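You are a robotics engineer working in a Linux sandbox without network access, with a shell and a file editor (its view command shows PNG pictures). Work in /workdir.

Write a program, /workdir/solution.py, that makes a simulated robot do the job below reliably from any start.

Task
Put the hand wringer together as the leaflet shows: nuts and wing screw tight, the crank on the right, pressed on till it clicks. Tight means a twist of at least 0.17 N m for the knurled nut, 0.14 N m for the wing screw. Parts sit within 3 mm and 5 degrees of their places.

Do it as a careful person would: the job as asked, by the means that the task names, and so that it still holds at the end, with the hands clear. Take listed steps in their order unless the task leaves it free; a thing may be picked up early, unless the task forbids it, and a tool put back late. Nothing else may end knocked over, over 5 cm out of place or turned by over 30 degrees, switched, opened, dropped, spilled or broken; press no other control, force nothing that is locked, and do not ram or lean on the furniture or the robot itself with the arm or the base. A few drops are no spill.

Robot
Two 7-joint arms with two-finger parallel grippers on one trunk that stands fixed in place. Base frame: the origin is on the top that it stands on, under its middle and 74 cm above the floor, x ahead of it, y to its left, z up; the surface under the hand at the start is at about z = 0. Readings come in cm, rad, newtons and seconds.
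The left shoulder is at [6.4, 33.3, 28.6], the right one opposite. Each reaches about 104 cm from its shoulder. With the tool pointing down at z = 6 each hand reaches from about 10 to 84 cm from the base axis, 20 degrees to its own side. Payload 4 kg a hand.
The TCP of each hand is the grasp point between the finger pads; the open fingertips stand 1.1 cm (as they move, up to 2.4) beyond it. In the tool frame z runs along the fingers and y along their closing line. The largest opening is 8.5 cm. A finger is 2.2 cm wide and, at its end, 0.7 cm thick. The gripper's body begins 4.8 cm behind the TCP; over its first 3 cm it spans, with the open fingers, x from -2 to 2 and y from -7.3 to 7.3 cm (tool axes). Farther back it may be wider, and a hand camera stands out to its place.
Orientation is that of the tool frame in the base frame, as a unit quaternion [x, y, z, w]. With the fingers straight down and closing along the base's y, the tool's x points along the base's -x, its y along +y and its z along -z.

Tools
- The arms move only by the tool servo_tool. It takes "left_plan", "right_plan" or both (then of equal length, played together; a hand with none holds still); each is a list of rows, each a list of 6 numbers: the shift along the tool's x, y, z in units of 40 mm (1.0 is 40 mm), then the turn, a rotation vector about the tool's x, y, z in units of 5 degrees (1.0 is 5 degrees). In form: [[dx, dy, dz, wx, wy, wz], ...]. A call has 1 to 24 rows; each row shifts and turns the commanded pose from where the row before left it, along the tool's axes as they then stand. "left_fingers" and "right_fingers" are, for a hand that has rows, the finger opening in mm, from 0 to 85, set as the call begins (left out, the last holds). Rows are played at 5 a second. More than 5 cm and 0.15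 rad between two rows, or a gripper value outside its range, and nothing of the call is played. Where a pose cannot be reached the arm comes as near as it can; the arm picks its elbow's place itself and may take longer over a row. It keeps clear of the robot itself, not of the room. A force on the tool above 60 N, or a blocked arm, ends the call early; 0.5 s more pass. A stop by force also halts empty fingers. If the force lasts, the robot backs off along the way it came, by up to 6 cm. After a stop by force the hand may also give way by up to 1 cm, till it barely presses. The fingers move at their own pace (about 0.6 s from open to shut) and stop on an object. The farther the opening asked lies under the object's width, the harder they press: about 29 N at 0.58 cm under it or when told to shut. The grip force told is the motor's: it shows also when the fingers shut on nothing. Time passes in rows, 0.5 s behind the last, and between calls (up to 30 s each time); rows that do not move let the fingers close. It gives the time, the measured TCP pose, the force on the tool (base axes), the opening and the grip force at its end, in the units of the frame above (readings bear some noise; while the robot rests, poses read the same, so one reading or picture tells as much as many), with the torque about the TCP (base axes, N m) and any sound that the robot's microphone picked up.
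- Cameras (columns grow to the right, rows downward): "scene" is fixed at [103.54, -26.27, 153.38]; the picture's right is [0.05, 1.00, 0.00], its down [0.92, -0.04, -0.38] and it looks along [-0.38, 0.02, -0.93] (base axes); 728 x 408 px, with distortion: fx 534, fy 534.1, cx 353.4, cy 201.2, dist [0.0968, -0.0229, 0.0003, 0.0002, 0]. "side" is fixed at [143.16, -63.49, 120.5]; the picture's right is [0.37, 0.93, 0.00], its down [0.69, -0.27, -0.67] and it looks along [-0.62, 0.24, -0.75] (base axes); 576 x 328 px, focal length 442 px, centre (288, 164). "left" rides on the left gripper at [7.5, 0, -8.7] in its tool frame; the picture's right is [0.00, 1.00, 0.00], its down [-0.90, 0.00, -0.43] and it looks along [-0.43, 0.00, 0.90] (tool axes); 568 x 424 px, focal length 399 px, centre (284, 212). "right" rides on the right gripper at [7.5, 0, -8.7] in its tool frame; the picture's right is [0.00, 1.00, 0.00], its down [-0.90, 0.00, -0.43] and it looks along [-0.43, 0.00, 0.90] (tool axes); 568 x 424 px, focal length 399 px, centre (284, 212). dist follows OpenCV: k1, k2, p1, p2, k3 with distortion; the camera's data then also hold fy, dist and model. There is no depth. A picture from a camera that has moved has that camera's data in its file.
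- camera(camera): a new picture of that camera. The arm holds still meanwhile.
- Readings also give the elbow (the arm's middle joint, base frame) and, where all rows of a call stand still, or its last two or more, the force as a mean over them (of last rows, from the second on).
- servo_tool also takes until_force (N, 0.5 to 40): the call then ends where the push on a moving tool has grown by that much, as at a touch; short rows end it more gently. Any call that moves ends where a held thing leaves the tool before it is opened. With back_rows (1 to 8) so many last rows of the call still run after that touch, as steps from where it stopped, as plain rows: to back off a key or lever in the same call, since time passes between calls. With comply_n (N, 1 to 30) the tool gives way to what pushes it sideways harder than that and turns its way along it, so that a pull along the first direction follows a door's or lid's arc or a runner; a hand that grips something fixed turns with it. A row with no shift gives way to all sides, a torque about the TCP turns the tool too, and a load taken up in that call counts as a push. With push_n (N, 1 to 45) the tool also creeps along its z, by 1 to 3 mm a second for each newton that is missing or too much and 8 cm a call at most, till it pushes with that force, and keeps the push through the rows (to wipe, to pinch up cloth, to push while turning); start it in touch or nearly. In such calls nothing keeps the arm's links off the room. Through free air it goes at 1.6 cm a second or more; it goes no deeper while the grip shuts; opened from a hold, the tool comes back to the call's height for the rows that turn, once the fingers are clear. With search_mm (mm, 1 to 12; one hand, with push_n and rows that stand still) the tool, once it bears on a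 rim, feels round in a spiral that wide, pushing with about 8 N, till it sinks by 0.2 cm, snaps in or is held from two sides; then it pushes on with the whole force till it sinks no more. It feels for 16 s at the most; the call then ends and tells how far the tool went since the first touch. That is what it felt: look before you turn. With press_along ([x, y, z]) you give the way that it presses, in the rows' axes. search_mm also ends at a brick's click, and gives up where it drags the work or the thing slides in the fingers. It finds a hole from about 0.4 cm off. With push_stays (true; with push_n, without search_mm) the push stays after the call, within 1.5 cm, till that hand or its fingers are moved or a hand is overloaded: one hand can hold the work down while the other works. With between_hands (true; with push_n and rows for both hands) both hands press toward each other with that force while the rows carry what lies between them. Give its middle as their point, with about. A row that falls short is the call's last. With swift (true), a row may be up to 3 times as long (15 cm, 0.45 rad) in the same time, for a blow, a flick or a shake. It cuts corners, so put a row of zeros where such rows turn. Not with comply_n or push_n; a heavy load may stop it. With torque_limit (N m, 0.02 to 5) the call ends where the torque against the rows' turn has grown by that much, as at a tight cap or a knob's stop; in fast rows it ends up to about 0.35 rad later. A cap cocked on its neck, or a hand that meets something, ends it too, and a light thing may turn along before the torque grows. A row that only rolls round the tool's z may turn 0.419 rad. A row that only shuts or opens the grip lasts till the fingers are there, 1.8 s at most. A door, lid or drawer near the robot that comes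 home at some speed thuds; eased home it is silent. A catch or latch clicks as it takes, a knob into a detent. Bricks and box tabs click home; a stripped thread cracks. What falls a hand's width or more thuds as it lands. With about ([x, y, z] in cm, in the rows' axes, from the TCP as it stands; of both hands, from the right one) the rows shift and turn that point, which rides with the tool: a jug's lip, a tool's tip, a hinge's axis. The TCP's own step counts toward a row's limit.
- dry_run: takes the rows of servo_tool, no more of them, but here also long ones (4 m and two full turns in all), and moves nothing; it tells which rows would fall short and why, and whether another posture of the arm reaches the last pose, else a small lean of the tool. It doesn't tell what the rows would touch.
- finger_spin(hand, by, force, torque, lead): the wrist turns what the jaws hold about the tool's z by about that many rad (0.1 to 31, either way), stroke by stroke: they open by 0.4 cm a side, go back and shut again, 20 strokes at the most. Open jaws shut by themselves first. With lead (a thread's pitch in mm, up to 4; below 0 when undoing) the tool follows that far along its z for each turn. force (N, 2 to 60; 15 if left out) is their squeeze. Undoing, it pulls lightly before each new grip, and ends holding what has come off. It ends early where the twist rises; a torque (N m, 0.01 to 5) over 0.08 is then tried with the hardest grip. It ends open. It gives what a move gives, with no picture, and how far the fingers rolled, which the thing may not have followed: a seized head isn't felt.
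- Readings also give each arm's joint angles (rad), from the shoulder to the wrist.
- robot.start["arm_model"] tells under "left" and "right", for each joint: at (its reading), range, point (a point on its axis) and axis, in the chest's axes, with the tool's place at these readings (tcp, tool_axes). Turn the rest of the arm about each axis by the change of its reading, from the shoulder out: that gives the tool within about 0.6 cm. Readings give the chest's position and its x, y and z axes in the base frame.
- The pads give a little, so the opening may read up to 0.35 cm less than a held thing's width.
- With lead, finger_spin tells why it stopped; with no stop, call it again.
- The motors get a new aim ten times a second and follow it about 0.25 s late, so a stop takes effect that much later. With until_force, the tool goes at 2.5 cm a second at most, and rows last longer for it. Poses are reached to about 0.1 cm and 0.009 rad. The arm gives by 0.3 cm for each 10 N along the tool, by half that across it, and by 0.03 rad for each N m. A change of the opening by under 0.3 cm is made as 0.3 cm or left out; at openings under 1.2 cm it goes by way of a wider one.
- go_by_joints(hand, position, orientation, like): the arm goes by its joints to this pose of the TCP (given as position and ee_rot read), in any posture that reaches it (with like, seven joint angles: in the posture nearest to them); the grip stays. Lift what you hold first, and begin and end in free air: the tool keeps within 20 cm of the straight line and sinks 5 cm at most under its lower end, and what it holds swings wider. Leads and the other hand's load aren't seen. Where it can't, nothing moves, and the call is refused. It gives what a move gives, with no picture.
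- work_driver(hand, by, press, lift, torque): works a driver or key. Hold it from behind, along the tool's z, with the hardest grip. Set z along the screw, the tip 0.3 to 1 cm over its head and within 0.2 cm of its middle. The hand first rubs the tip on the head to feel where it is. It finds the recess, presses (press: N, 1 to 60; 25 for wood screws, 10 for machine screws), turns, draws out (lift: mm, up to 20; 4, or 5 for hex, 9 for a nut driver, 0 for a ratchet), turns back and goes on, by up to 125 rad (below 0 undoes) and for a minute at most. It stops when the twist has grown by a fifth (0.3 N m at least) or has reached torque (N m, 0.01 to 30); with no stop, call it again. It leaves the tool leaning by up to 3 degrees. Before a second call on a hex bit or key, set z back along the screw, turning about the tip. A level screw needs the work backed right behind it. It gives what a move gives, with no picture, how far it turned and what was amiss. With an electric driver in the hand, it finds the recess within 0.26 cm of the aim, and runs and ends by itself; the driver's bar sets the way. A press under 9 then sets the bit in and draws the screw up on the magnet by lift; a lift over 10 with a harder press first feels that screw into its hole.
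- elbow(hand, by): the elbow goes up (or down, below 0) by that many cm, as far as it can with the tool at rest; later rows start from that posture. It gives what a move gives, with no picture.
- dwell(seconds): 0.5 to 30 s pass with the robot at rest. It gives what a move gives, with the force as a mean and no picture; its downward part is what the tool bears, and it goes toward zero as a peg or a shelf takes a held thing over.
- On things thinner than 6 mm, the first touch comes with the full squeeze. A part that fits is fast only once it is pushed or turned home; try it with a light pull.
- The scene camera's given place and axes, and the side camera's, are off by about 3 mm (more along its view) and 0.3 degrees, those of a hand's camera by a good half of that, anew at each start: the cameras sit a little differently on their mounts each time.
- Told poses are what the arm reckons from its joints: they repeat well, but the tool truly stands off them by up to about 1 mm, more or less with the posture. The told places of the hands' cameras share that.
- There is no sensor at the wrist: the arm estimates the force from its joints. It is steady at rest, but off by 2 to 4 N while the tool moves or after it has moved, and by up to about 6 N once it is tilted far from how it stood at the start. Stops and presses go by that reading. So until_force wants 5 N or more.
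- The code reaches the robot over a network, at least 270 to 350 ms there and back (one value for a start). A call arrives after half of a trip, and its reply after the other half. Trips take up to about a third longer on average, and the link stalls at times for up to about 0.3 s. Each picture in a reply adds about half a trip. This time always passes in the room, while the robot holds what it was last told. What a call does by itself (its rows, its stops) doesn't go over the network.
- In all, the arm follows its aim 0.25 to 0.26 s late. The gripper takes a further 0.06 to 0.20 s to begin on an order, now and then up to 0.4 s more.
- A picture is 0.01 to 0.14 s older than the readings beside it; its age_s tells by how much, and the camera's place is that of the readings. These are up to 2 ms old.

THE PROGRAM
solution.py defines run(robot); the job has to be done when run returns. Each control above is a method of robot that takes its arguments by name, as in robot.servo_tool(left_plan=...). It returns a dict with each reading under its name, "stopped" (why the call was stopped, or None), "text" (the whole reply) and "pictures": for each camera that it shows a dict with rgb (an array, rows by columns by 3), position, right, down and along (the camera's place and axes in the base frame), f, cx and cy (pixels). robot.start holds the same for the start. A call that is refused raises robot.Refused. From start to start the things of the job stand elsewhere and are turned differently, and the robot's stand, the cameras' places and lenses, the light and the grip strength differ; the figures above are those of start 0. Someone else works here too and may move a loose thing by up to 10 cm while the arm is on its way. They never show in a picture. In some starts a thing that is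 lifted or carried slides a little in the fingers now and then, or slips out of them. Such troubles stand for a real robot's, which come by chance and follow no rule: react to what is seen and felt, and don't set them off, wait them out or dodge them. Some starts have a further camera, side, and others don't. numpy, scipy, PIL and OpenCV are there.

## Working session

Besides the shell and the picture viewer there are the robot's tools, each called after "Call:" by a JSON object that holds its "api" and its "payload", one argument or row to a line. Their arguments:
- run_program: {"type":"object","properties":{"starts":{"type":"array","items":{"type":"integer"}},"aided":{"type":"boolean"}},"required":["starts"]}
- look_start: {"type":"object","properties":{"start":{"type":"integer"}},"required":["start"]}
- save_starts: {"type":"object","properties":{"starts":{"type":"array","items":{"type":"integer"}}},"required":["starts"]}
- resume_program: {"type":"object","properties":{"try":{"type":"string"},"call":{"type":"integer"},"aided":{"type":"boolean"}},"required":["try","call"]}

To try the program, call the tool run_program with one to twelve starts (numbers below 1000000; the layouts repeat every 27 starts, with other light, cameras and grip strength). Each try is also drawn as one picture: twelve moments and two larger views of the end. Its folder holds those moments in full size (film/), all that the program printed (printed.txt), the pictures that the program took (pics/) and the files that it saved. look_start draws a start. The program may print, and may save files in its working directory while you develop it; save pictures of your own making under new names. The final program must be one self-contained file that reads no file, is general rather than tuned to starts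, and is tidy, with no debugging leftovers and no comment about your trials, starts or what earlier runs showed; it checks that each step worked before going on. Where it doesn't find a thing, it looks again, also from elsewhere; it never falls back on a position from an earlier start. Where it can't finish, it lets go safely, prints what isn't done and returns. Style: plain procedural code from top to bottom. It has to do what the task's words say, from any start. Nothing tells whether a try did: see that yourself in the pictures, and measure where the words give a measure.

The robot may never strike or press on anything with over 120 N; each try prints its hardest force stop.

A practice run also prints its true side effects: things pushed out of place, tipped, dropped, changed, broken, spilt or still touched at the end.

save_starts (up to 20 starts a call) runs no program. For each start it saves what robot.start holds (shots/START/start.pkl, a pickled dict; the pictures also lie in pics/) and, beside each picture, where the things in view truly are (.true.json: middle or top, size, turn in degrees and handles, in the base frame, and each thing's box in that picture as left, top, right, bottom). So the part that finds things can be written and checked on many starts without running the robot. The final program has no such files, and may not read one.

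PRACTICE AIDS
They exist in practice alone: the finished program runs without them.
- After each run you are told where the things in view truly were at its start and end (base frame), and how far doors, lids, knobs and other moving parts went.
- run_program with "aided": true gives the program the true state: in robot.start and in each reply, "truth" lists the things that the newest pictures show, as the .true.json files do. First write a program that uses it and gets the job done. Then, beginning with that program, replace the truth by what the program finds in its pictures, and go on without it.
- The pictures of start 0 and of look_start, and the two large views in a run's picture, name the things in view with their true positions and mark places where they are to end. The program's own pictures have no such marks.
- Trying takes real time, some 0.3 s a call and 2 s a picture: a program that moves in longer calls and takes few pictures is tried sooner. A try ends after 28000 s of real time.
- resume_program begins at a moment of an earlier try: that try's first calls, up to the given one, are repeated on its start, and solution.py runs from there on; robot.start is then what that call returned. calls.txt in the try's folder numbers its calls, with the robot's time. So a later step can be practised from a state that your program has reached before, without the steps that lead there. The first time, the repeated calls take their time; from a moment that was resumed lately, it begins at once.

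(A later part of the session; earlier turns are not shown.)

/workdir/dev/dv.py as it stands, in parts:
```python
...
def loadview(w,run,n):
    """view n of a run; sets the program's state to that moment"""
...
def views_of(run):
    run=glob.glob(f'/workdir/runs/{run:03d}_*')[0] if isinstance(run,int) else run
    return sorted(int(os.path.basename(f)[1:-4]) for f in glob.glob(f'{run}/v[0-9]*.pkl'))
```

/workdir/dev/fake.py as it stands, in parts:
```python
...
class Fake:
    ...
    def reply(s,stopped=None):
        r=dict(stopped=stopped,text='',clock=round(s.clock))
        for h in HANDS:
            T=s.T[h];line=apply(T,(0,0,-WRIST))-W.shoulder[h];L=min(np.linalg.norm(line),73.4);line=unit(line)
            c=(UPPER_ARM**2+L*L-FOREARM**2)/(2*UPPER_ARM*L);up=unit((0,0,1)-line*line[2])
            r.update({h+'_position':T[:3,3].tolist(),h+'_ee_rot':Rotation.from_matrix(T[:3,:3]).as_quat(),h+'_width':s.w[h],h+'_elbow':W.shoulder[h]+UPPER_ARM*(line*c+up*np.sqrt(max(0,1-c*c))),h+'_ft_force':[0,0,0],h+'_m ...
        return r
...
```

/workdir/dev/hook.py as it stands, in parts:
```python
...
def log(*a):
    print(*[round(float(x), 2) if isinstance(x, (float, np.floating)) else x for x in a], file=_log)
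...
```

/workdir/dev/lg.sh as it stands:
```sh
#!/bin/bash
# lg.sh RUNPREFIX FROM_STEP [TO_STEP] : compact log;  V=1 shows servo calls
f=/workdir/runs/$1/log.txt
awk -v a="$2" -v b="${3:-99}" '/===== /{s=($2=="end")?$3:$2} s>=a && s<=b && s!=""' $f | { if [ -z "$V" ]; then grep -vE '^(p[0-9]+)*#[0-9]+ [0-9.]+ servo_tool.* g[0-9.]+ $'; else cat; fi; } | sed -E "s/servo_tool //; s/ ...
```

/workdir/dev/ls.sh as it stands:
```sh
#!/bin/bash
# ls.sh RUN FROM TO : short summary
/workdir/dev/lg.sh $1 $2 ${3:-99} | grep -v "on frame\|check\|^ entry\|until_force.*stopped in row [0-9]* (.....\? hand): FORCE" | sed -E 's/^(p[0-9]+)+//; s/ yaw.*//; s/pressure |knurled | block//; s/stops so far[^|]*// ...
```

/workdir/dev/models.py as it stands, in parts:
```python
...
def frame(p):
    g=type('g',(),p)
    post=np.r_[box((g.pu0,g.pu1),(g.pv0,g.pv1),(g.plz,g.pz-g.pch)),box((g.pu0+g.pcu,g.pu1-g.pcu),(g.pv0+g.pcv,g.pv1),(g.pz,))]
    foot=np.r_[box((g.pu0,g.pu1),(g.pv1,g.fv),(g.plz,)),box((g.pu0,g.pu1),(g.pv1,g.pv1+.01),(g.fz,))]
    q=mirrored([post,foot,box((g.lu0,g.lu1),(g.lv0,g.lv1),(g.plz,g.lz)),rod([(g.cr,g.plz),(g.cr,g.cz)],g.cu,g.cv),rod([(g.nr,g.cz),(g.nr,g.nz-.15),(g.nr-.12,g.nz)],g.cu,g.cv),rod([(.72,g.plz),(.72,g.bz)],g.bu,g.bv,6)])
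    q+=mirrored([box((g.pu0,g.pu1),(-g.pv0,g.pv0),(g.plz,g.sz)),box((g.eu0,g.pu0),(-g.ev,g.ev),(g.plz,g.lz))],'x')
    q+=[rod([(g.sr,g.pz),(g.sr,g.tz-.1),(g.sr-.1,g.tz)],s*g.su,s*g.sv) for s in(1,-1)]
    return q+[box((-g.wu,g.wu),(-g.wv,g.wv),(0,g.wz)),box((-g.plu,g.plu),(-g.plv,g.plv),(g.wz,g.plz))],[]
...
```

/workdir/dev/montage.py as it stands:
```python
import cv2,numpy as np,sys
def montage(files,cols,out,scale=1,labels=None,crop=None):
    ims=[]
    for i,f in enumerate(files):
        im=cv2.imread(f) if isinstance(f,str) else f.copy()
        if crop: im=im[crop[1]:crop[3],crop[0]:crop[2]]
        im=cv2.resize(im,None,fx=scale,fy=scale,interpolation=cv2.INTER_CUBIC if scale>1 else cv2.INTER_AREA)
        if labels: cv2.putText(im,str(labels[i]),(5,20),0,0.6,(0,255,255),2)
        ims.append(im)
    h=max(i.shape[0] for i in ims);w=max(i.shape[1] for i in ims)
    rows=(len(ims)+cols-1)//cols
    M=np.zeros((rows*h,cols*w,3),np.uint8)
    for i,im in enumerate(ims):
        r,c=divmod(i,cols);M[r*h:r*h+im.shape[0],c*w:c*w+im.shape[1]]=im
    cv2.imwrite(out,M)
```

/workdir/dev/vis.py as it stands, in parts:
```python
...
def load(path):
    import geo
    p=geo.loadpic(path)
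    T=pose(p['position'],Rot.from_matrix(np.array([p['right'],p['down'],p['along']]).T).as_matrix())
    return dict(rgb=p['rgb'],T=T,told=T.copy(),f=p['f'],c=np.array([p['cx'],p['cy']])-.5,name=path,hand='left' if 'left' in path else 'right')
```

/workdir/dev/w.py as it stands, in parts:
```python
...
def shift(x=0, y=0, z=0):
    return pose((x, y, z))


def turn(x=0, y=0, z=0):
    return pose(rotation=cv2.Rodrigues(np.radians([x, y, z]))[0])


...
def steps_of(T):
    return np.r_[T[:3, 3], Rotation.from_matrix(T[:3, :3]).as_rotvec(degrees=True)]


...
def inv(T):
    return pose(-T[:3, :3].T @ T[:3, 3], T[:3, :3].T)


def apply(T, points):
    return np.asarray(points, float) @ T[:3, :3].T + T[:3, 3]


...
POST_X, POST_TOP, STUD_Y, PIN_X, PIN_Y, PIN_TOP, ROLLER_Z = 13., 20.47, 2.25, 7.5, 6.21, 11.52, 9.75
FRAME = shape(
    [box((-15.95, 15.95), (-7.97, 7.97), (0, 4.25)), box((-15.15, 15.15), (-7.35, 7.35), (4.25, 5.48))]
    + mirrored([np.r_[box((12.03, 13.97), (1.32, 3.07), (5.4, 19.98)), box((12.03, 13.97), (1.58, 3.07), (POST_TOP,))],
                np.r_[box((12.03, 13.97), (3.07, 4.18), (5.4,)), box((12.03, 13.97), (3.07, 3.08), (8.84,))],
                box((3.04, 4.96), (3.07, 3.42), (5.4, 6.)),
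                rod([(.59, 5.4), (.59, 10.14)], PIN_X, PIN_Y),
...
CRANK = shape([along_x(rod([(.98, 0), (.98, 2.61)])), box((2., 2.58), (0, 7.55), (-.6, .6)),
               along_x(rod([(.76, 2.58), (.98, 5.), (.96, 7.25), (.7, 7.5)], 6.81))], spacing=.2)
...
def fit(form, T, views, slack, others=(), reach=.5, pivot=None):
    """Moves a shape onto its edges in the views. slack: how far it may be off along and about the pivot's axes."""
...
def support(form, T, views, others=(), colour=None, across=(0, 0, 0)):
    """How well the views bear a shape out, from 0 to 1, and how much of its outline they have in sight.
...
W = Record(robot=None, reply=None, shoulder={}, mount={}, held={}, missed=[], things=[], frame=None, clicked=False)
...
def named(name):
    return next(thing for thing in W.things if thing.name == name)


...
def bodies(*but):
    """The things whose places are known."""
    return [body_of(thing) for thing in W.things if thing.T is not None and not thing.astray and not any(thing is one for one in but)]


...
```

```bash
cd /workdir && K=220 dev/ls.sh 026_start13 17 | head -60; K=220 dev/ls.sh 026_start22 17 | head -60
```

```text
===== 17 call 656 clock 1863.9 cpu 125 wall 2585
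plan crank left 2.17 [31.05 -7.71 2.97] [179.93 -13.99 -113.66]
#663 1878.0 elbow {hand: left, by: 30} [31.03 -7.74 8.99] [179.88 -14.12 -113.83] F[-1.2, -0.2, -0.9] w8.51 g0.0 left hand out of reach, approached as far as the arm can: row 1
#671 1893.6 elbow {hand: left, by: 30} [25.01 -7.62 7.92] [-179.44 60.07 -89.3 ] F[-0.2, 0.5, -1.8] w0.64 g44.5 left hand out of reach, approached as far as the arm can: row 1
#679 1911.1 elbow {hand: right, by: 30} [21.39 5.06 27.93] [153.59 19.32 -43.72] F[1.4, -0.8, -0.9] w8.51 g0.0 right hand out of reach, approached as far as the arm can: row 1
#682 1915.8 elbow {hand: right, by: 30} [28.09 8.47 24.2 ] [152.55 31.66 -11.14] F[1.2, 0.3, -0.4] w8.51 g0.0 right hand out of reach, approached as far as the arm can: row 1
#684 1919.4 elbow {hand: right, by: 30} [30.57 11.05 22.4 ] [153.37 37.71 6.08] F[2.6, 0.5, -2.6] w8.51 g0.1 right hand out of reach, approached as far as the arm can: row 1
#693 1931.7 {left: 3, push_n: 8, press_along: [0.003635921479076669, 0.9999831561872147, -0.00452409293166249], search_mm: 4} [17.13 -2.59 7.73] [179.19 60.02 -92.4 ] F[-1.8, 1.1, -0.1] w0.64 g44.8 th
 stop 0.0 short -0.78 [-0.78 0.07 -0.23] err 0.21 0.05 
#696 1936.9 elbow {hand: left, by: 30} [17.02 -6.9 10.21] [179.08 60. -92.3 ] F[0.1, -1.2, -1.6] w1.41 g0.0 left hand out of reach, approached as far as the arm can: row 1
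#699 1945.2 elbow {hand: right, by: 30} [30.57 11.03 22.41] [153.37 37.71 6.08] F[3.4, 0.2, -2.7] w8.51 g0.1 right hand out of reach, approached as far as the arm can: row 1
#707 1960.1 elbow {hand: right, by: 30} [22.18 0.01 10.71] [179.45 45.06 -15.48] F[1.5, 0.1, -0.1] w0.0 g37.1 right hand out of reach, approached as far as the arm can: row 1
#712 1968.9 {right: 10, push_n: 15, press_along: [-0.6854827303047739, 0.25730040847538765, 0.6811093350206792]} [19.66 -0.01 10.72] [-180. 44.36 -14.79] F[-12.7, 8.0, 2.4] w0.0 g37.2 heard: snap
#714 1972.0 elbow {hand: right, by: 30} [21.27 0.21 10.56] [179.96 45.64 -14.84] F[1.9, 0.2, -0.5] w0.0 g36.7 right hand out of reach, approached as far as the arm can: row 1
 sits crank 0.71 0.85 short 0.48 [15.07 0.01 9.73] [-90.09 -0.21 -0.08]
===== end 18 call 727
END drip pan [0.03 -0.08 6.29] 0 135.0
END bearing [12.97 -0. 10.68] 0 135.0
END bearing [-12.98 -0.09 10.7 ] 0 135.0
END long roller [0.88 0.06 9.69] 90 -135.0
END short roller [-0.11 -0.08 13.29] 90 -135.0
END bar [-0.04 -0.01 18.49] 3 135.0
END top bar [0.04 -0.08 21.49] 0 135.0
END feed board [-0.04 -6.23 10.79] 0 135.0
END feed board [-0.04 6.21 10.79] 0 135.0
END nut [12.98 2.26 22.48] 0 96.0
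END nut [-13.04 -2.28 22.5 ] 0 100.0
END wing screw [0.04 -0.08 22.39] 0 -100.0
END crank handle [18.62 0. 6.28] 90 -135.0
===== 17 call 687 clock 1880.8 cpu 136 wall 2553
plan crank left 2.83 [30.38 -9.91 2.87] [179.99 21.93 87.46]
#700 1906.0 elbow {hand: left, by: 30} [20.09 -18.5 7.95] [179.83 -52.37 89.94] F[0.5, -4.5, 0.3] w0.62 g31.1 left hand out of reach, approached as far as the arm can: row 1
#709 1929.0 elbow {hand: right, by: 30} [21.51 5.36 28.01] [153.8 19.48 -43.66] F[0.9, 0.2, -1.7] w8.5 g0.1 right hand out of reach, approached as far as the arm can: row 1
#712 1934.8 elbow {hand: right, by: 30} [28.2 8.55 24.19] [152.09 31.1 -11.08] F[2.2, 0.0, -3.5] w8.5 g0.1 right hand out of reach, approached as far as the arm can: row 1
#714 1938.7 elbow {hand: right, by: 30} [30.54 11.06 22.34] [153.81 37.91 6.11] F[1.1, -1.6, -2.5] w8.5 g0.0 right hand out of reach, approached as far as the arm can: row 1
 stop 0.0 short -0.16 [-0.16 0.08 -0.07] err 0.27 0.07 
#724 1951.4 elbow {hand: left, by: 30} [17.82 -6.47 10.96] [179.95 -52.34 90.29] F[-0.5, -3.1, 2.1] w1.4 g0.2 left hand out of reach, approached as far as the arm can: row 1
#742 1992.3 {right: 10, push_n: 25, press_along: [-0.6895633814825478, 0.24977915959637964, 0.6797887277306681]} [19.82 -0.12 10.82] [179.62 44.15 -14.99] F[-18.6, 17.4, 1.4] w0.0 g20.9 heard: snap
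 sits crank 0.65 0.86 short 0.5 [15.05 -0.02 9.72] [-88.91 -0.23 0.3 ]
===== end 18 call 755
END drip pan [0.12 0.01 6.31] 0 135.0
END bearing [13.13 0.02 10.71] 0 135.0
END bearing [-12.82 -0.08 10.71] 0 135.0
END long roller [1.04 -0.06 9.71] 90 -135.0
END short roller [0.05 -0.07 13.31] 90 -135.0
END block [13.13 0.02 15.21] 0 -45.0
END block [-12.82 0.05 15.21] 0 135.0
END coil spring [13.13 0.16 16.61] 0 98.0
END bar [0.12 -0. 18.51] 0 135.0
END thrust pad [0.12 -0. 19.21] 0 83.0
END top bar [0.12 -0.01 21.51] 0 135.0
END feed board [0.12 -6.22 10.81] 0 135.0
END feed board [0.04 6.16 10.82] 0 135.0
END nut [-12.89 -2.29 22.51] 0 84.0
END nut [13.13 2.27 22.51] 0 45.0
END wing screw [0.12 -0.01 22.41] 0 -98.0
```

```bash
cd /workdir && cat dev/show.py dev/dv.py; grep -nE "^(p[0-9]+)+" runs/026_start15/log.txt | awk -F'p' '$0 ~ /p7[0-2][0-9]/' | cut -c1-200 | head -20; ls runs/026_start15/pics | tail -70 | head -40
```

```text
from dv import *
import w
from w import *
# show.py RUN scale n n n : views with the state's bodies
run=[r for r in glob.glob('/workdir/runs/*') if os.path.basename(r).startswith(sys.argv[1])][0];sc=float(sys.argv[2]);out=[]
raw='raw' in sys.argv
for n in [int(a) for a in sys.argv[3:] if a.isdigit()]:
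    v=loadview(w,run,n)
    im=overlay(w,v,[] if raw else bodies(),sc);cv2.putText(im,str(n),(5,20),0,.7,(0,255,255),2);out.append(im)
montage(out,min(len(out),3 if sc<1.3 else 2),'/workdir/v/a.png')
import sys; sys.path.insert(0,'/workdir/dev')
import numpy as np, cv2, pickle, glob, time, os
from montage import montage
np.set_printoptions(precision=2,suppress=True,linewidth=190)
def overlay(w,view,items,scale=2,others=(),labels=None):
    im=cv2.resize(np.clip(view.image[:,:,::-1],0,255).astype(np.uint8),None,fx=scale,fy=scale,interpolation=cv2.INTER_CUBIC)
    for k,(sh,T) in enumerate(items):
        idx=w.outline(view,sh,T,[o for o in list(items)+list(others) if o[1] is not T])
        uv=w.project(view,w.apply(T,sh.points[idx]))
        for u in uv:
            cv2.circle(im,tuple(((u+.5)*scale*8-4).astype(int)),7,(255,0,255),-1,cv2.LINE_AA,3)
        if labels and len(uv): cv2.putText(im,labels[k],tuple((uv.mean(0)*scale).astype(int)),0,.45,(255,0,0),1)
    return im
def fmt(T):
    from scipy.spatial.transform import Rotation as R
    return f"{T[:3,3]} {R.from_matrix(T[:3,:3]).as_euler('xyz',degrees=True)}"
import json
def loadshot(path):
    d=json.load(open(path.replace('.png','.json')))
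    d={k:(np.array(v,float) if isinstance(v,list) else v) for k,v in d.items()}
    d['rgb']=cv2.imread(path)[:,:,::-1].copy()
    return d
def loadview(w,run,n):
    """view n of a run; sets the program's state to that moment"""
    run=glob.glob(f'/workdir/runs/{run:03d}_*')[0] if isinstance(run,int) else run
    p=pickle.load(open(f'{run}/v{n:03d}.pkl','rb'));s=p['state'];W=w.W
    for k in ('shoulder','mount','model','lens'): setattr(W,k,s[k])
    for k,x in s['extra'].items(): setattr(W,k,x)
    W.things=[w.Record(sort=w.KINDS[t['name']],**{'askew':False,'origin':None,'astray':False,**t}) for t in s['things']]
    W.held={h:None if i is None else W.things[i] for h,i in s['held'].items()}
    W.frame=next((t for t in W.things if t.name=='frame'),None)
    W.reply=p['reply'];shot=dict(p['shot'])
    cands=[f for f in sorted(glob.glob(f"{run}/pics/*_{p['camera']}.json")) if np.allclose(json.load(open(f))['position'],shot['position'],atol=1e-6)]
    order=[m for m in views_of(run) if m<=n and (lambda q:q['camera']==p['camera'] and np.allclose(q['shot']['position'],shot['position'],atol=1e-6))(pickle.load(open(f'{run}/v{m:03d}.pkl','rb')))] if len(cands)>1 else [n]
    cands=[c for c in cands if '/000_' not in c] or cands
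    shot['rgb']=cv2.imread(cands[min(len(order),len(cands))-1].replace('.json','.png'))[:,:,::-1].copy()
    old=W.robot;W.robot=w.Record(camera=lambda camera:dict(pictures={camera:shot}))
    v=w.picture(p['camera']);W.robot=old;v.n=n
    return v
def views_of(run):
    run=glob.glob(f'/workdir/runs/{run:03d}_*')[0] if isinstance(run,int) else run
    return sorted(int(os.path.basename(f)[1:-4]) for f in glob.glob(f'{run}/v[0-9]*.pkl'))
946:p704  on frame right [0.84 0.13] [-0.19  0.04 -0.11  0.06  0.05 -0.01]
956:p714  on frame right [0.83 0.07] [-0.17  0.04 -0.02  0.08  0.08  0.  ]
959:p717  on frame right [0.84 0.34] [-0.08  0.04 -0.1   0.04  0.03 -0.01]
962:p720  on frame right [0.89 0.27] [-0.04  0.03 -0.04  0.04 -0.02  0.01]
966:p724  on frame right [0.87 0.15] [ 0.01  0.06 -0.01  0.01 -0.04  0.03]
756_right.json
756_right.png
765_right.json
765_right.png
775_right.json
775_right.png
778_right.json
778_right.png
781_right.json
781_right.png
786_right.json
786_right.png
794_left.json
794_left.png
800_right.json
800_right.png
806_right.json
806_right.png
813_left.json
813_left.png
816_left.json
816_left.png
819_left.json
819_left.png
822_left.json
822_left.png
827_left.json
827_left.png
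836_right.json
836_right.png
845_right.json
845_right.png
851_right.json
851_right.png
854_right.json
854_right.png
857_right.json
857_right.png
860_right.json
860_right.png
```

View /workdir/runs/026_start13/film.png

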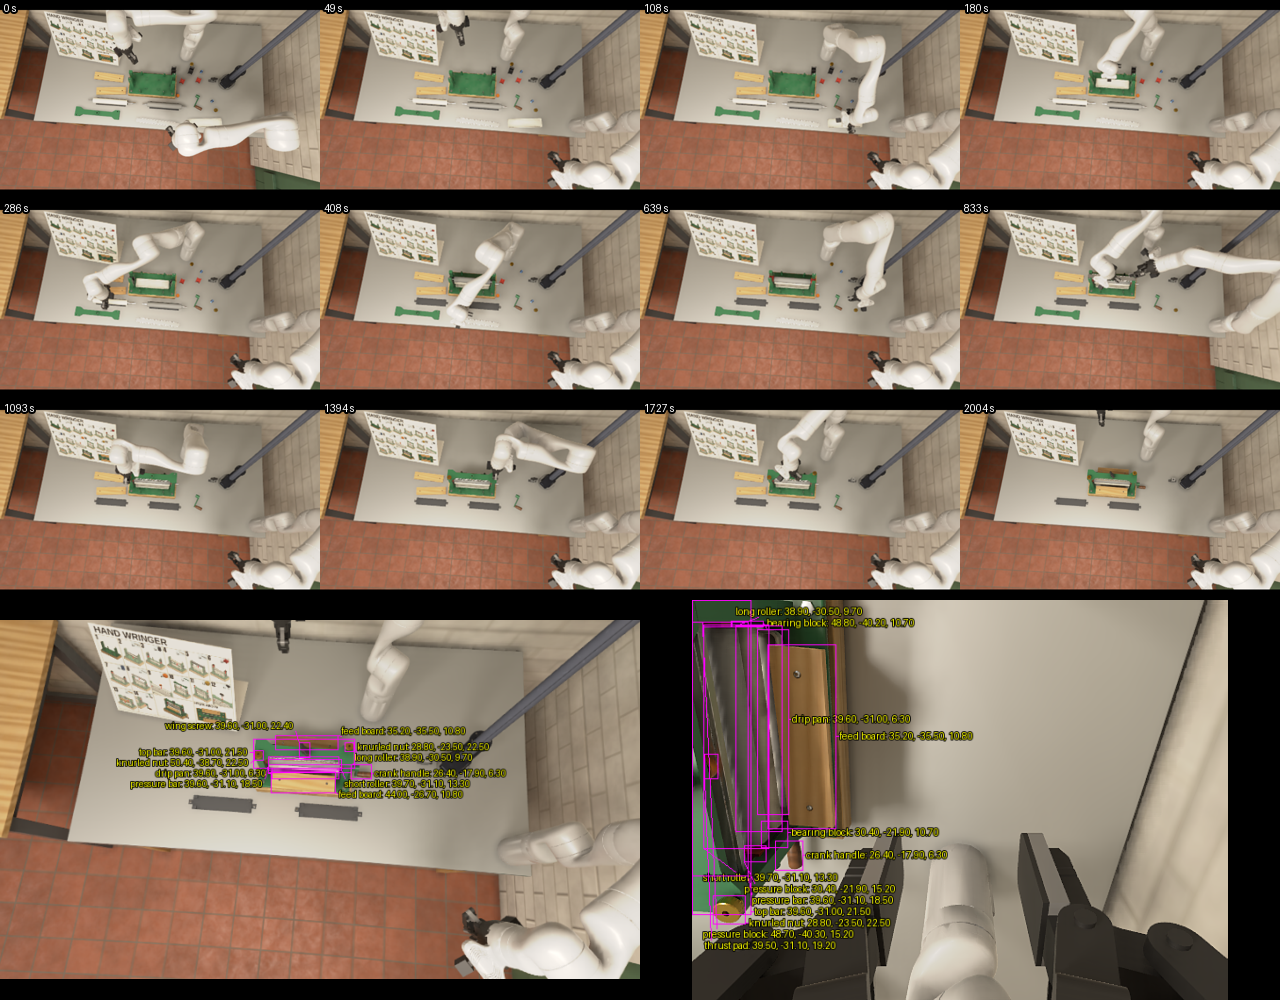

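```bash
cd /workdir && sed -n 925,975p runs/026_start15/log.txt | grep -v elbow | cut -c1-220; python3 dev/show.py 026_start15 1.1 raw 704 714 717 720 724 && cp v/a.png v/b.png && python3 dev/show.py 026_start15 1.1 704 714 717 720 724
```

```text
#681 1966.1 servo_tool {'left_plan': 24} [ 33.73 -39.77  31.98] [ 170.11   -6.39 -168.6 ] F[-1.3, 1.2, -1.1] w1.4 g0.2 
#682 1968.6 servo_tool {'left_plan': 8} [ 41.72 -44.65  37.9 ] [-179.94   -0.25 -139.83] F[-1.8, 1.7, -1.1] w1.4 g0.0 
#684 1971.6 servo_tool {'right_plan': 5, 'right_fingers': 0.0} [30.1  13.26 33.58] [173.02  39.7   31.97] F[0.6, 0.7, -1.0] w0.0 g28.8 
#685 1973.3 servo_tool {'right_plan': 4, 'right_fingers': 0.0} [29.76 14.14 37.74] [179.11  39.77  42.  ] F[0.5, 1.9, -0.5] w0.0 g29.3 
#686 1975.2 servo_tool {'right_plan': 5, 'right_fingers': 0.0} [30.45 11.82 39.8 ] [168.5   39.94  30.15] F[0.1, -0.4, -0.4] w0.0 g28.7 
#687 1977.1 servo_tool {'right_plan': 5, 'right_fingers': 0.0} [31.49  9.79 40.06] [160.52  38.27  23.41] F[0.8, 0.8, -0.1] w0.0 g29.1 
#688 1979.0 servo_tool {'right_plan': 5, 'right_fingers': 0.0} [32.77 12.07 40.23] [166.69  26.41  24.87] F[-0.6, 0.0, 0.3] w0.0 g28.9 
#689 1980.9 servo_tool {'right_plan': 5, 'right_fingers': 0.0} [32.84 11.06 42.6 ] [167.41  19.67  14.45] F[0.5, -0.4, -1.1] w0.0 g29.0 
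#690 1982.8 servo_tool {'right_plan': 5, 'right_fingers': 0.0} [31.07  5.96 44.6 ] [168.94  18.02   0.8 ] F[-1.7, 0.2, 0.2] w0.0 g29.6 
#692 1989.7 servo_tool {'right_plan': 24, 'right_fingers': 0.0} [22.47  0.19 19.65] [-164.51   48.38    3.61] F[3.3, 2.1, -0.1] w0.0 g28.7 
#693 1991.5 servo_tool {'right_plan': 4, 'right_fingers': 0.0} [22.11  0.12 10.74] [179.89  45.33 -14.85] F[2.1, 1.6, 0.7] w0.0 g29.3 
p695  on frame right [0.77 0.24] [-0.24  0.04 -0.05  0.03 -0.08 -0.03]
#696 1996.0 servo_tool {'right_plan': 3} [21.51  0.11 10.65] [-179.95   44.78  -15.22] F[2.1, 1.4, 0.1] w0.0 g28.4 
#697 1998.1 servo_tool {'right_plan': 10, 'until_force': 5} [20.49  0.13 10.55] [-179.95   44.78  -15.22] F[2.5, 2.4, -0.1] w0.0 g29.4 stopped in row 6 (right hand): the force on the tool changed by as much as was asked;
#698 1999.9 servo_tool {'right_plan': 7, 'until_force': 5} [19.94  0.1  10.72] [-179.97   45.32  -15.18] F[1.9, 3.2, 0.4] w0.0 g28.2 stopped in row 5 (right hand): the force on the tool changed by as much as was asked; t
#699 2001.4 servo_tool {'right_plan': 5, 'until_force': 5} [19.93  0.09 10.67] [-179.97   45.32  -15.18] F[1.9, 1.6, 1.0] w0.0 g28.7 stopped in row 3 (right hand): the force on the tool changed by as much as was asked; t
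#700 2004.3 servo_tool {'right_plan': 10, 'push_n': 15, 'press_along': [-0.6786726859910437, 0.26218090971410235, 0.6860499660164617]} [19.63  0.04 10.75] [179.98  44.53 -15.01] F[-9.3, 12.2, 2.9] w0.0 g28.8 heard: snap
#701 2006.0 servo_tool {'right_plan': 4} [21.41  0.23 10.51] [-179.36   45.68  -14.6 ] F[4.6, 0.3, -1.6] w0.0 g28.7 
#703 2009.2 servo_tool {'right_plan': 9, 'right_fingers': 70.0} [21.17 -0.03 10.7 ] [179.6   11.82  -0.35] F[-0.7, 0.4, -0.8] w7.07 g0.0 
p704  on frame right [0.84 0.13] [-0.19  0.04 -0.11  0.06  0.05 -0.01]
#705 2011.3 servo_tool {'right_plan': 3} [21.03  0.02  9.11] [-179.68   12.35    0.31] F[-0.2, 0.2, 0.6] w7.07 g0.0 
#706 2014.4 servo_tool {'right_plan': 11, 'until_force': 7} [20.93  0.07  4.57] [179.97  11.95   0.21] F[0.8, 1.1, 0.6] w7.07 g0.1 
#707 2017.1 servo_tool {'right_plan': 6, 'right_fingers': 19.0} [20.95  0.04  4.59] [179.81  12.02   0.04] F[0.5, 1.3, 0.4] w2.0 g3.0 
#708 2018.8 servo_tool {'right_plan': 3, 'right_fingers': 13.0} [20.95  0.05  4.6 ] [179.81  12.02   0.04] F[0.4, 1.3, 0.4] w2.0 g21.2 
#709 2019.9 servo_tool {'right_plan': 1} [21.06  0.07  4.61] [179.95  11.95  -0.05] F[2.9, -1.4, -0.3] w2.0 g21.4 
#710 2020.9 servo_tool {'right_plan': 1} [21.11  0.07  4.61] [179.98  12.21   0.06] F[4.8, -3.1, -0.3] w2.0 g21.5 
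#711 2022.0 servo_tool {'right_plan': 1} [21.17  0.05  4.63] [179.96  12.21  -0.1 ] F[4.7, -4.2, 0.0] w2.0 g21.1 
#712 2024.1 servo_tool {'right_plan': 3, 'right_fingers': 40.0} [21.2   0.04  4.62] [179.96  12.21  -0.1 ] F[0.6, 0.5, -0.3] w3.97 g0.0 
#713 2026.3 servo_tool {'right_plan': 6} [21.45 -0.03  9.56] [179.57  11.67   0.01] F[-0.2, -0.3, -1.7] w3.97 g0.1 
p714  on frame right [0.83 0.07] [-0.17  0.04 -0.02  0.08  0.08  0.  ]
  sits crank 0.18 0.86 short 0.1 [15.02 -0.04  9.72] [-90.04   0.06  -0.13]
#716 2029.7 servo_tool {'right_plan': 5, 'right_fingers': 85.0} [19.76  4.14 22.25] [162.51  10.1  -16.62] F[0.6, -0.1, -1.2] w8.48 g0.1 
p717  on frame right [0.84 0.34] [-0.08  0.04 -0.1   0.04  0.03 -0.01]
  sits crank 0.19 0.95 short 0.08 [15.03 -0.05  9.73] [-90.07   0.14  -0.13]
#719 2035.5 servo_tool {'right_plan': 17, 'right_fingers': 85.0} [16.13 -5.08 22.27] [-165.38   14.07  -43.13] F[0.7, -0.7, -0.9] w8.48 g0.0 
p720  on frame right [0.89 0.27] [-0.04  0.03 -0.04  0.04 -0.02  0.01]
  sits crank 0.3 0.98 short 0.11 [15.04 -0.05  9.73] [-90.14   0.12  -0.25]
#722 2042.9 servo_tool {'right_plan': 24, 'right_fingers': 85.0} [20.53  1.03 27.98] [-169.37  -17.21 -166.64] F[-0.2, -0.6, 0.4] w8.48 g0.1 
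#723 2044.6 servo_tool {'right_plan': 4, 'right_fingers': 85.0} [20.75  4.04 22.01] [-169.42  -17.23 -166.38] F[0.8, 0.5, 1.6] w8.48 g0.1 
p724  on frame right [0.87 0.15] [ 0.01  0.06 -0.01  0.01 -0.04  0.03]
MISHAP the crank does not sit in its place
#726 2047.8 servo_tool {'right_plan': 6} [ 6.11  6.53 31.18] [ 179.82  -11.15 -169.72] F[0.2, 0.7, 0.1] w8.48 g0.0 
#728 2051.9 servo_tool {'right_plan': 5} [-3.66 15.85 38.37] [ 178.     -3.16 -173.28] F[-0.3, 1.7, -1.0] w8.48 g0.1 
#729 2053.4 servo_tool {'right_plan': 3} [-6.51 22.58 41.97] [ 179.93   -0.31 -174.79] F[-0.2, 0.9, -0.1] w8.48 g0.2 
#731 2058.5 servo_tool {'left_plan': 17, 'left_fingers': 85.0} [16.54  0.66 26.91] [179.93   0.04 164.88] F[-0.9, 1.1, -1.8] w8.48 g0.0 
p732  guesses crank 15 []
#734 2064.6 servo_tool {'left_plan': 17} [ 41.55 -44.71  37.86] [ 179.7     0.08 -140.17] F[-0.7, 0.7, -1.6] w8.48 g0.0 
#736 2067.6 servo_tool {'right_plan': 5, 'right_fingers': 85.0} [-6.91 10.01 36.51] [-179.82   -0.12 -149.27] F[-1.0, -1.2, 0.2] w8.48 g0.1 
```

View /workdir/v/a.png

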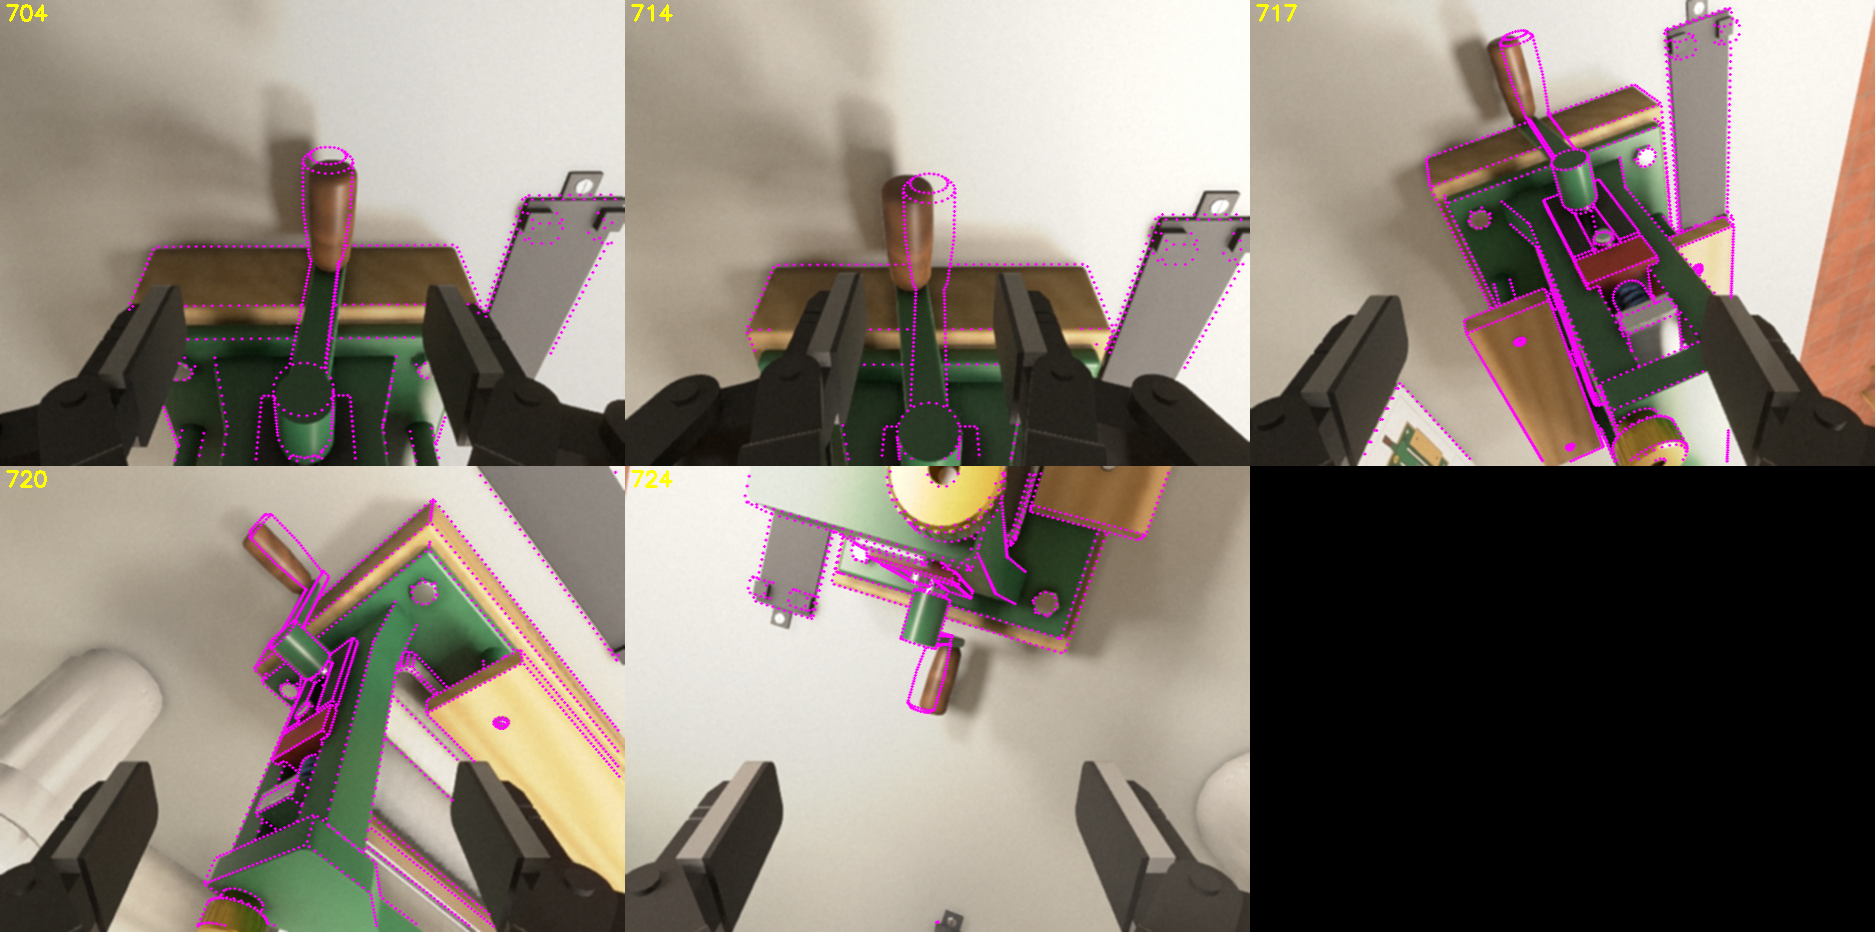

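```bash
cd /workdir/dev && cat > t_tmp.py <<'E'
from dv import *
import w
from w import *
for s,a in ((13,656),(15,643),(17,0),(22,687)):
    run=f'/workdir/runs/026_start{s}'
    if not a: a=int([l for l in open(run+'/log.txt') if '===== 17' in l][0].split('call')[1].split()[0])
    print('start',s,a)
    for n in views_of(run):
        if n<a or n>a+(100 if s!=17 else 190): continue
        p=pickle.load(open(f'{run}/v{n:03d}.pkl','rb'));F=p['state']['things'][0]['T']
        out=[]
        for t in p['reply'].get('truth',[]):
            if 'crank' in t['name'] or 'long' in t['name']:
                c=apply(inv(F),t['centre']); out.append((t['name'][:5],c.round(2).tolist(), round(np.degrees(np.arctan2(c[1],9.72-c[2])),1) if 'crank' in t['name'] else None))
        print(n,p['reply']['clock'],out)
E
python3 t_tmp.py; cd ..; sed -n '/===== 17/,$p' runs/026_start17/log.txt | grep -v "elbow\|on frame" | grep -E "MISHAP|plan|relay|stop|sits|heard|error" | grep -v "^#.*servo_tool {'[a-z]*_plan': [0-9]*}" | grep -v "_fingers" | cut -c1-200 | head -40
```

```text
start 13 656
656 1863.9 [('long ', [0.95, -0.01, 9.69], None)]
664 1878.0 [('long ', [0.95, -0.01, 9.69], None)]
685 1919.4 [('long ', [0.95, -0.01, 9.69], None)]
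686 1919.4 [('long ', [0.95, -0.01, 9.69], None)]
689 1923.4 [('long ', [0.95, -0.01, 9.69], None)]
690 1923.4 [('long ', [0.95, -0.01, 9.69], None)]
708 1960.1 [('long ', [0.81, -0.01, 9.69], None)]
717 1975.0 [('long ', [0.67, -0.01, 9.69], None)]
727 1991.4 [('long ', [0.88, 0.06, 9.69], None)]
733 2003.7 [('long ', [0.88, 0.06, 9.69], None), ('crank', [18.62, 0.0, 6.28], np.float64(0.1))]
start 15 643
643 1887.2 [('long ', [0.84, -0.02, 9.69], None)]
649 1898.1 [('long ', [0.84, -0.02, 9.69], None)]
670 1946.4 [('long ', [0.84, -0.02, 9.69], None)]
671 1946.4 [('long ', [0.84, -0.02, 9.69], None)]
674 1950.5 [('long ', [0.84, -0.02, 9.69], None)]
675 1950.5 [('long ', [0.84, -0.02, 9.69], None)]
695 1993.8 [('long ', [0.76, -0.09, 9.69], None)]
704 2009.2 [('long ', [0.69, -0.02, 9.69], None)]
714 2026.3 [('long ', [0.91, -0.09, 9.69], None)]
717 2029.7 [('long ', [0.91, -0.09, 9.69], None)]
720 2035.5 [('long ', [0.91, -0.09, 9.69], None)]
724 2044.6 [('long ', [0.91, -0.09, 9.69], None)]
732 2058.5 [('long ', [0.91, -0.09, 9.69], None)]
738 2070.2 [('long ', [0.91, -0.09, 9.69], None)]
start 17 706
706 1938.2 [('long ', [0.91, -0.08, 9.69], None)]
714 1950.3 [('long ', [0.91, -0.08, 9.69], None)]
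735 1971.2 [('long ', [0.91, -0.08, 9.69], None)]
746 1991.6 [('long ', [0.91, -0.08, 9.69], None)]
767 2033.9 [('long ', [0.91, -0.08, 9.69], None)]
768 2033.9 [('long ', [0.91, -0.08, 9.69], None)]
771 2038.2 [('long ', [0.91, -0.08, 9.69], None)]
772 2038.2 [('long ', [0.91, -0.08, 9.69], None)]
774 2040.9 [('long ', [0.91, -0.08, 9.69], None)]
775 2040.9 [('long ', [0.91, -0.08, 9.69], None)]
795 2081.6 [('long ', [0.84, -0.01, 9.69], None)]
805 2098.0 [('long ', [0.76, -0.08, 9.69], None)]
815 2114.5 [('long ', [0.98, -0.01, 9.69], None)]
818 2117.9 [('long ', [0.98, -0.01, 9.69], None)]
821 2123.5 [('long ', [0.98, -0.01, 9.69], None)]
825 2132.3 [('long ', [0.98, -0.01, 9.69], None)]
835 2149.3 [('long ', [0.98, -0.01, 9.69], None)]
843 2164.7 [('long ', [0.98, -0.01, 9.69], None)]
850 2174.9 [('long ', [0.98, -0.01, 9.69], None)]
859 2187.6 [('long ', [0.98, -0.01, 9.69], None)]
884 2210.0 [('long ', [0.98, -0.01, 9.69], None)]
889 2217.7 [('long ', [0.98, -0.01, 9.69], None)]
894 2227.2 [('long ', [0.98, -0.01, 9.69], None)]
start 22 687
687 1880.8 [('long ', [1.18, 0.08, 9.71], None)]
693 1891.4 [('long ', [1.18, 0.08, 9.71], None)]
715 1938.7 [('long ', [1.18, 0.08, 9.71], None)]
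716 1938.7 [('long ', [1.18, 0.08, 9.71], None)]
719 1942.6 [('long ', [1.18, 0.08, 9.71], None)]
720 1942.6 [('long ', [1.18, 0.08, 9.71], None)]
737 1980.9 [('long ', [1.11, 0.01, 9.71], None)]
746 1997.2 [('long ', [0.82, 0.01, 9.71], None)]
755 2012.7 [('long ', [1.04, -0.06, 9.71], None)]
762 2026.3 [('long ', [1.04, -0.06, 9.71], None)]
plan crank left 2.83 [28.69 -9.25  2.93] [179.98  22.02  98.84]
#716 1954.8 servo_tool {'left_plan': 6, 'until_force': 7} [28.65 -9.32  2.84] [-179.87   21.99   99.3 ] F[-0.6, -1.4, 1.0] w1.96 g0.1 
#718 1959.5 servo_tool {'left_plan': 10, 'until_force': 20} [28.77 -9.3   6.99] [179.97  21.94  99.27] F[1.2, -0.3, -0.6] w0.64 g39.6 
MISHAP there is no way to carry the crank in this hold
#737 1975.8 servo_tool {'left_plan': 9, 'until_force': 5} [28.65 -9.3   2.86] [-179.85   22.71   98.84] F[0.1, -0.5, 5.6] w0.64 g40.2 
#738 1977.1 servo_tool {'left_plan': 2, 'until_force': 5} [28.65 -9.27  2.86] [-179.85   22.71   98.84] F[-0.1, -1.0, 0.9] w0.64 g40.1 stopped in row 2 (left hand): the force on the tool changed by as
plan crank left 2.17 [28.72 -9.57  3.03] [-179.98  -14.03  -80.92]
#748 1995.6 servo_tool {'left_plan': 6, 'until_force': 7} [28.64 -9.6   3.06] [179.7  -14.05 -81.06] F[1.9, 0.1, 0.7] w2.0 g0.0 
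#750 1999.9 servo_tool {'left_plan': 9, 'until_force': 20} [28.61 -9.6   7.  ] [-179.94  -14.35  -81.1 ] F[-0.5, -2.3, -1.6] w0.64 g40.1 
#755 2011.3 servo_tool {'left_plan': 16, 'until_force': 9} [20.11 -2.6   7.91] [-179.87   60.42  -89.88] F[1.8, 1.9, -0.6] w0.64 g39.3 
  error [-0.15 -0.01 -0.11 -0.12  0.09  0.2 ] 0.14
#770 2038.2 servo_tool {'left_plan': 1, 'until_force': 7} [19.64 -2.81  8.01] [179.1   60.53 -90.73] F[1.7, -0.1, -0.4] w0.64 g39.7 
  error [ 0.03  0.08  0.13 -0.26  0.31 -0.31] 0.2
  error [ 0.   -0.07 -0.04  0.34  0.17  0.01] 0.12
#776 2044.3 servo_tool {'left_plan': 7, 'until_force': 7} [18.8  -2.69  7.86] [-179.54   60.19  -89.87] F[3.5, 1.9, -3.3] w0.64 g40.2 stopped in row 6 (left hand): the force on the tool changed by as 
#777 2046.1 servo_tool {'left_plan': 4, 'until_force': 7} [18.05 -2.71  7.87] [-179.89   59.88  -90.  ] F[3.0, -1.3, -6.4] w0.64 g40.2 stopped in row 4 (left hand): the force on the tool changed by as
#778 2047.3 servo_tool {'left_plan': 2, 'until_force': 7} [18.05 -2.68  7.88] [179.92  60.51 -90.55] F[2.7, 3.2, -6.9] w0.64 g39.9 
  stop 0.0 short 0.19 [ 0.19  0.04 -0.07]
#797 2085.5 servo_tool {'right_plan': 11, 'until_force': 5} [20.87 -0.05 10.68] [179.69  45.05 -15.3 ] F[-0.8, 1.8, -1.9] w0.0 g31.8 stopped in row 5 (right hand): the force on the tool changed by as 
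#798 2087.1 servo_tool {'right_plan': 8, 'until_force': 5} [20.42  0.04 10.8 ] [179.69  45.05 -15.3 ] F[-0.9, 2.2, -1.5] w0.0 g31.0 stopped in row 4 (right hand): the force on the tool changed by as m
#799 2088.8 servo_tool {'right_plan': 6, 'until_force': 5} [20.03  0.07 10.71] [179.63  44.9  -15.32] F[-1.7, 2.9, -1.3] w0.0 g32.0 stopped in row 4 (right hand): the force on the tool changed by as m
#800 2090.2 servo_tool {'right_plan': 5, 'until_force': 5} [20.02  0.06 10.73] [-179.56   44.94  -14.71] F[-0.8, 3.2, -2.6] w0.0 g32.0 stopped in row 3 (right hand): the force on the tool changed by a
#801 2093.1 servo_tool {'right_plan': 10, 'push_n': 15, 'press_along': [-0.6846703338566772, 0.25916825821405437, 0.6812182821026459]} [19.73 -0.01 10.82] [-179.59   44.46  -14.71] F[-10.7, 10.5, 0.7]
#807 2103.1 servo_tool {'right_plan': 11, 'until_force': 7} [21.12 -0.    4.66] [179.95  12.12   0.17] F[-1.3, 0.9, -1.0] w6.99 g0.0 
  sits crank 0.13 0.84 short 0.1 [15.01  0.03  9.73] [-90.24   0.07  -0.08]
  sits crank 0.18 0.95 short 0.14 [15.05  0.02  9.73] [-90.92  -0.04  -0.38]
  sits crank 0.35 0.98 short 0.14 [15.01  0.02  9.73] [-90.81   0.84  -0.22]
MISHAP the crank does not sit in its place
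p927#929 2285.3 servo_tool {'right_plan': 16} [-7.16 11.44 38.85] [-179.86    0.03 -154.15] F[-3.1, 1.3, -2.5] w8.52 g0.1 
p990#992 2414.0 servo_tool {'right_plan': 7} [-24.01  14.31  27.25] [-163.87  -25.63  -81.42] F[-3.1, -0.2, -1.1] w8.52 g0.0 
```

```bash
cd /workdir/dev && cat > t_tmp.py <<'E'
from dv import *
import w
from w import *
w.log=lambda *a:None
for s,ns in ((13,(708,717,727)),(15,(695,704,714,717,720,724,732,738)),(17,(795,805,815,818,821,825,835)),(22,(737,746,755))):
    run=f'/workdir/runs/026_start{s}'
    for n in ns:
        v=loadview(w,run,n); crank=named('crank'); others=bodies(crank)
        seen=W.frame.T
        for reach in (.5,.2): seen=fit(FRAME,seen,[v],(.12,.12,.12,.15,.15,.15),bodies(W.frame),reach,v.T)
        v.T=W.frame.T@inv(seen)@v.T
        seat=W.frame.T@shift(15.,0,ROLLER_Z)@turn(x=-90);res=[]
        for a in range(-20,21,4):
          for x in (-.2,.2,.6):
            T=fit(CRANK,seat@shift(x)@turn(x=a),[v],(.2,.05,.05,3,.3,.3),others,.3)
            res.append((round(support(CRANK,T,[v],others)[0],2),steps_of(inv(seat)@T).round(2).tolist()))
        print(s,n,W.reply['clock'],max(res))
E
python3 t_tmp.py
```

```text
13 708 1960.1 (np.float64(0.88), [0.29, -0.02, -0.04, -0.83, -0.05, -0.0])
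13 717 1975.0 (np.float64(0.83), [-0.06, -0.05, -0.02, -0.54, 0.09, -0.05])
13 727 1991.4 (np.float64(0.81), [0.11, -0.01, 0.02, -0.16, 0.02, 0.03])
15 695 1993.8 (np.float64(0.74), [0.75, 0.03, -0.12, -12.41, 0.01, 0.02])
15 704 2009.2 (np.float64(0.86), [-0.07, -0.05, -0.06, -9.63, 0.06, -0.06])
15 714 2026.3 (np.float64(0.84), [0.18, -0.02, -0.05, 7.01, 0.12, 0.04])
15 717 2029.7 (np.float64(0.71), [0.06, -0.01, -0.02, 6.81, 0.05, 0.05])
15 720 2035.5 (np.float64(0.83), [0.0, 0.02, -0.02, 6.49, 0.0, -0.03])
15 724 2044.6 (np.float64(0.82), [-0.07, -0.01, -0.06, 6.97, 0.02, 0.03])
15 732 2058.5 (np.float64(0.94), [0.09, 0.01, 0.01, 6.79, -0.04, 0.2])
15 738 2070.2 (np.float64(0.9), [0.03, 0.03, -0.05, 6.79, 0.04, -0.01])
17 795 2081.6 (np.float64(0.69), [1.02, 0.05, -0.04, -11.19, -0.0, 0.02])
17 805 2098.0 (np.float64(0.88), [-0.05, -0.04, -0.02, -10.14, 0.04, -0.02])
17 815 2114.5 (np.float64(0.82), [0.21, -0.01, 0.04, -8.15, -0.02, 0.04])
17 818 2117.9 (np.float64(0.81), [0.06, 0.01, 0.03, -7.83, 0.05, -0.02])
17 821 2123.5 (np.float64(0.91), [0.04, 0.01, -0.01, -8.03, 0.0, 0.1])
17 825 2132.3 (np.float64(0.91), [-0.02, 0.02, 0.06, -8.25, -0.03, 0.12])
17 835 2149.3 (np.float64(0.97), [0.0, -0.01, 0.0, -7.7, -0.01, -0.07])
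22 737 1980.9 (np.float64(0.76), [0.73, 0.01, -0.04, -12.19, -0.05, 0.02])
22 746 1997.2 (np.float64(0.88), [-0.08, -0.04, -0.04, -12.12, 0.1, -0.1])
22 755 2012.7 (np.float64(0.82), [0.1, -0.02, -0.04, 1.75, 0.08, -0.03])
```

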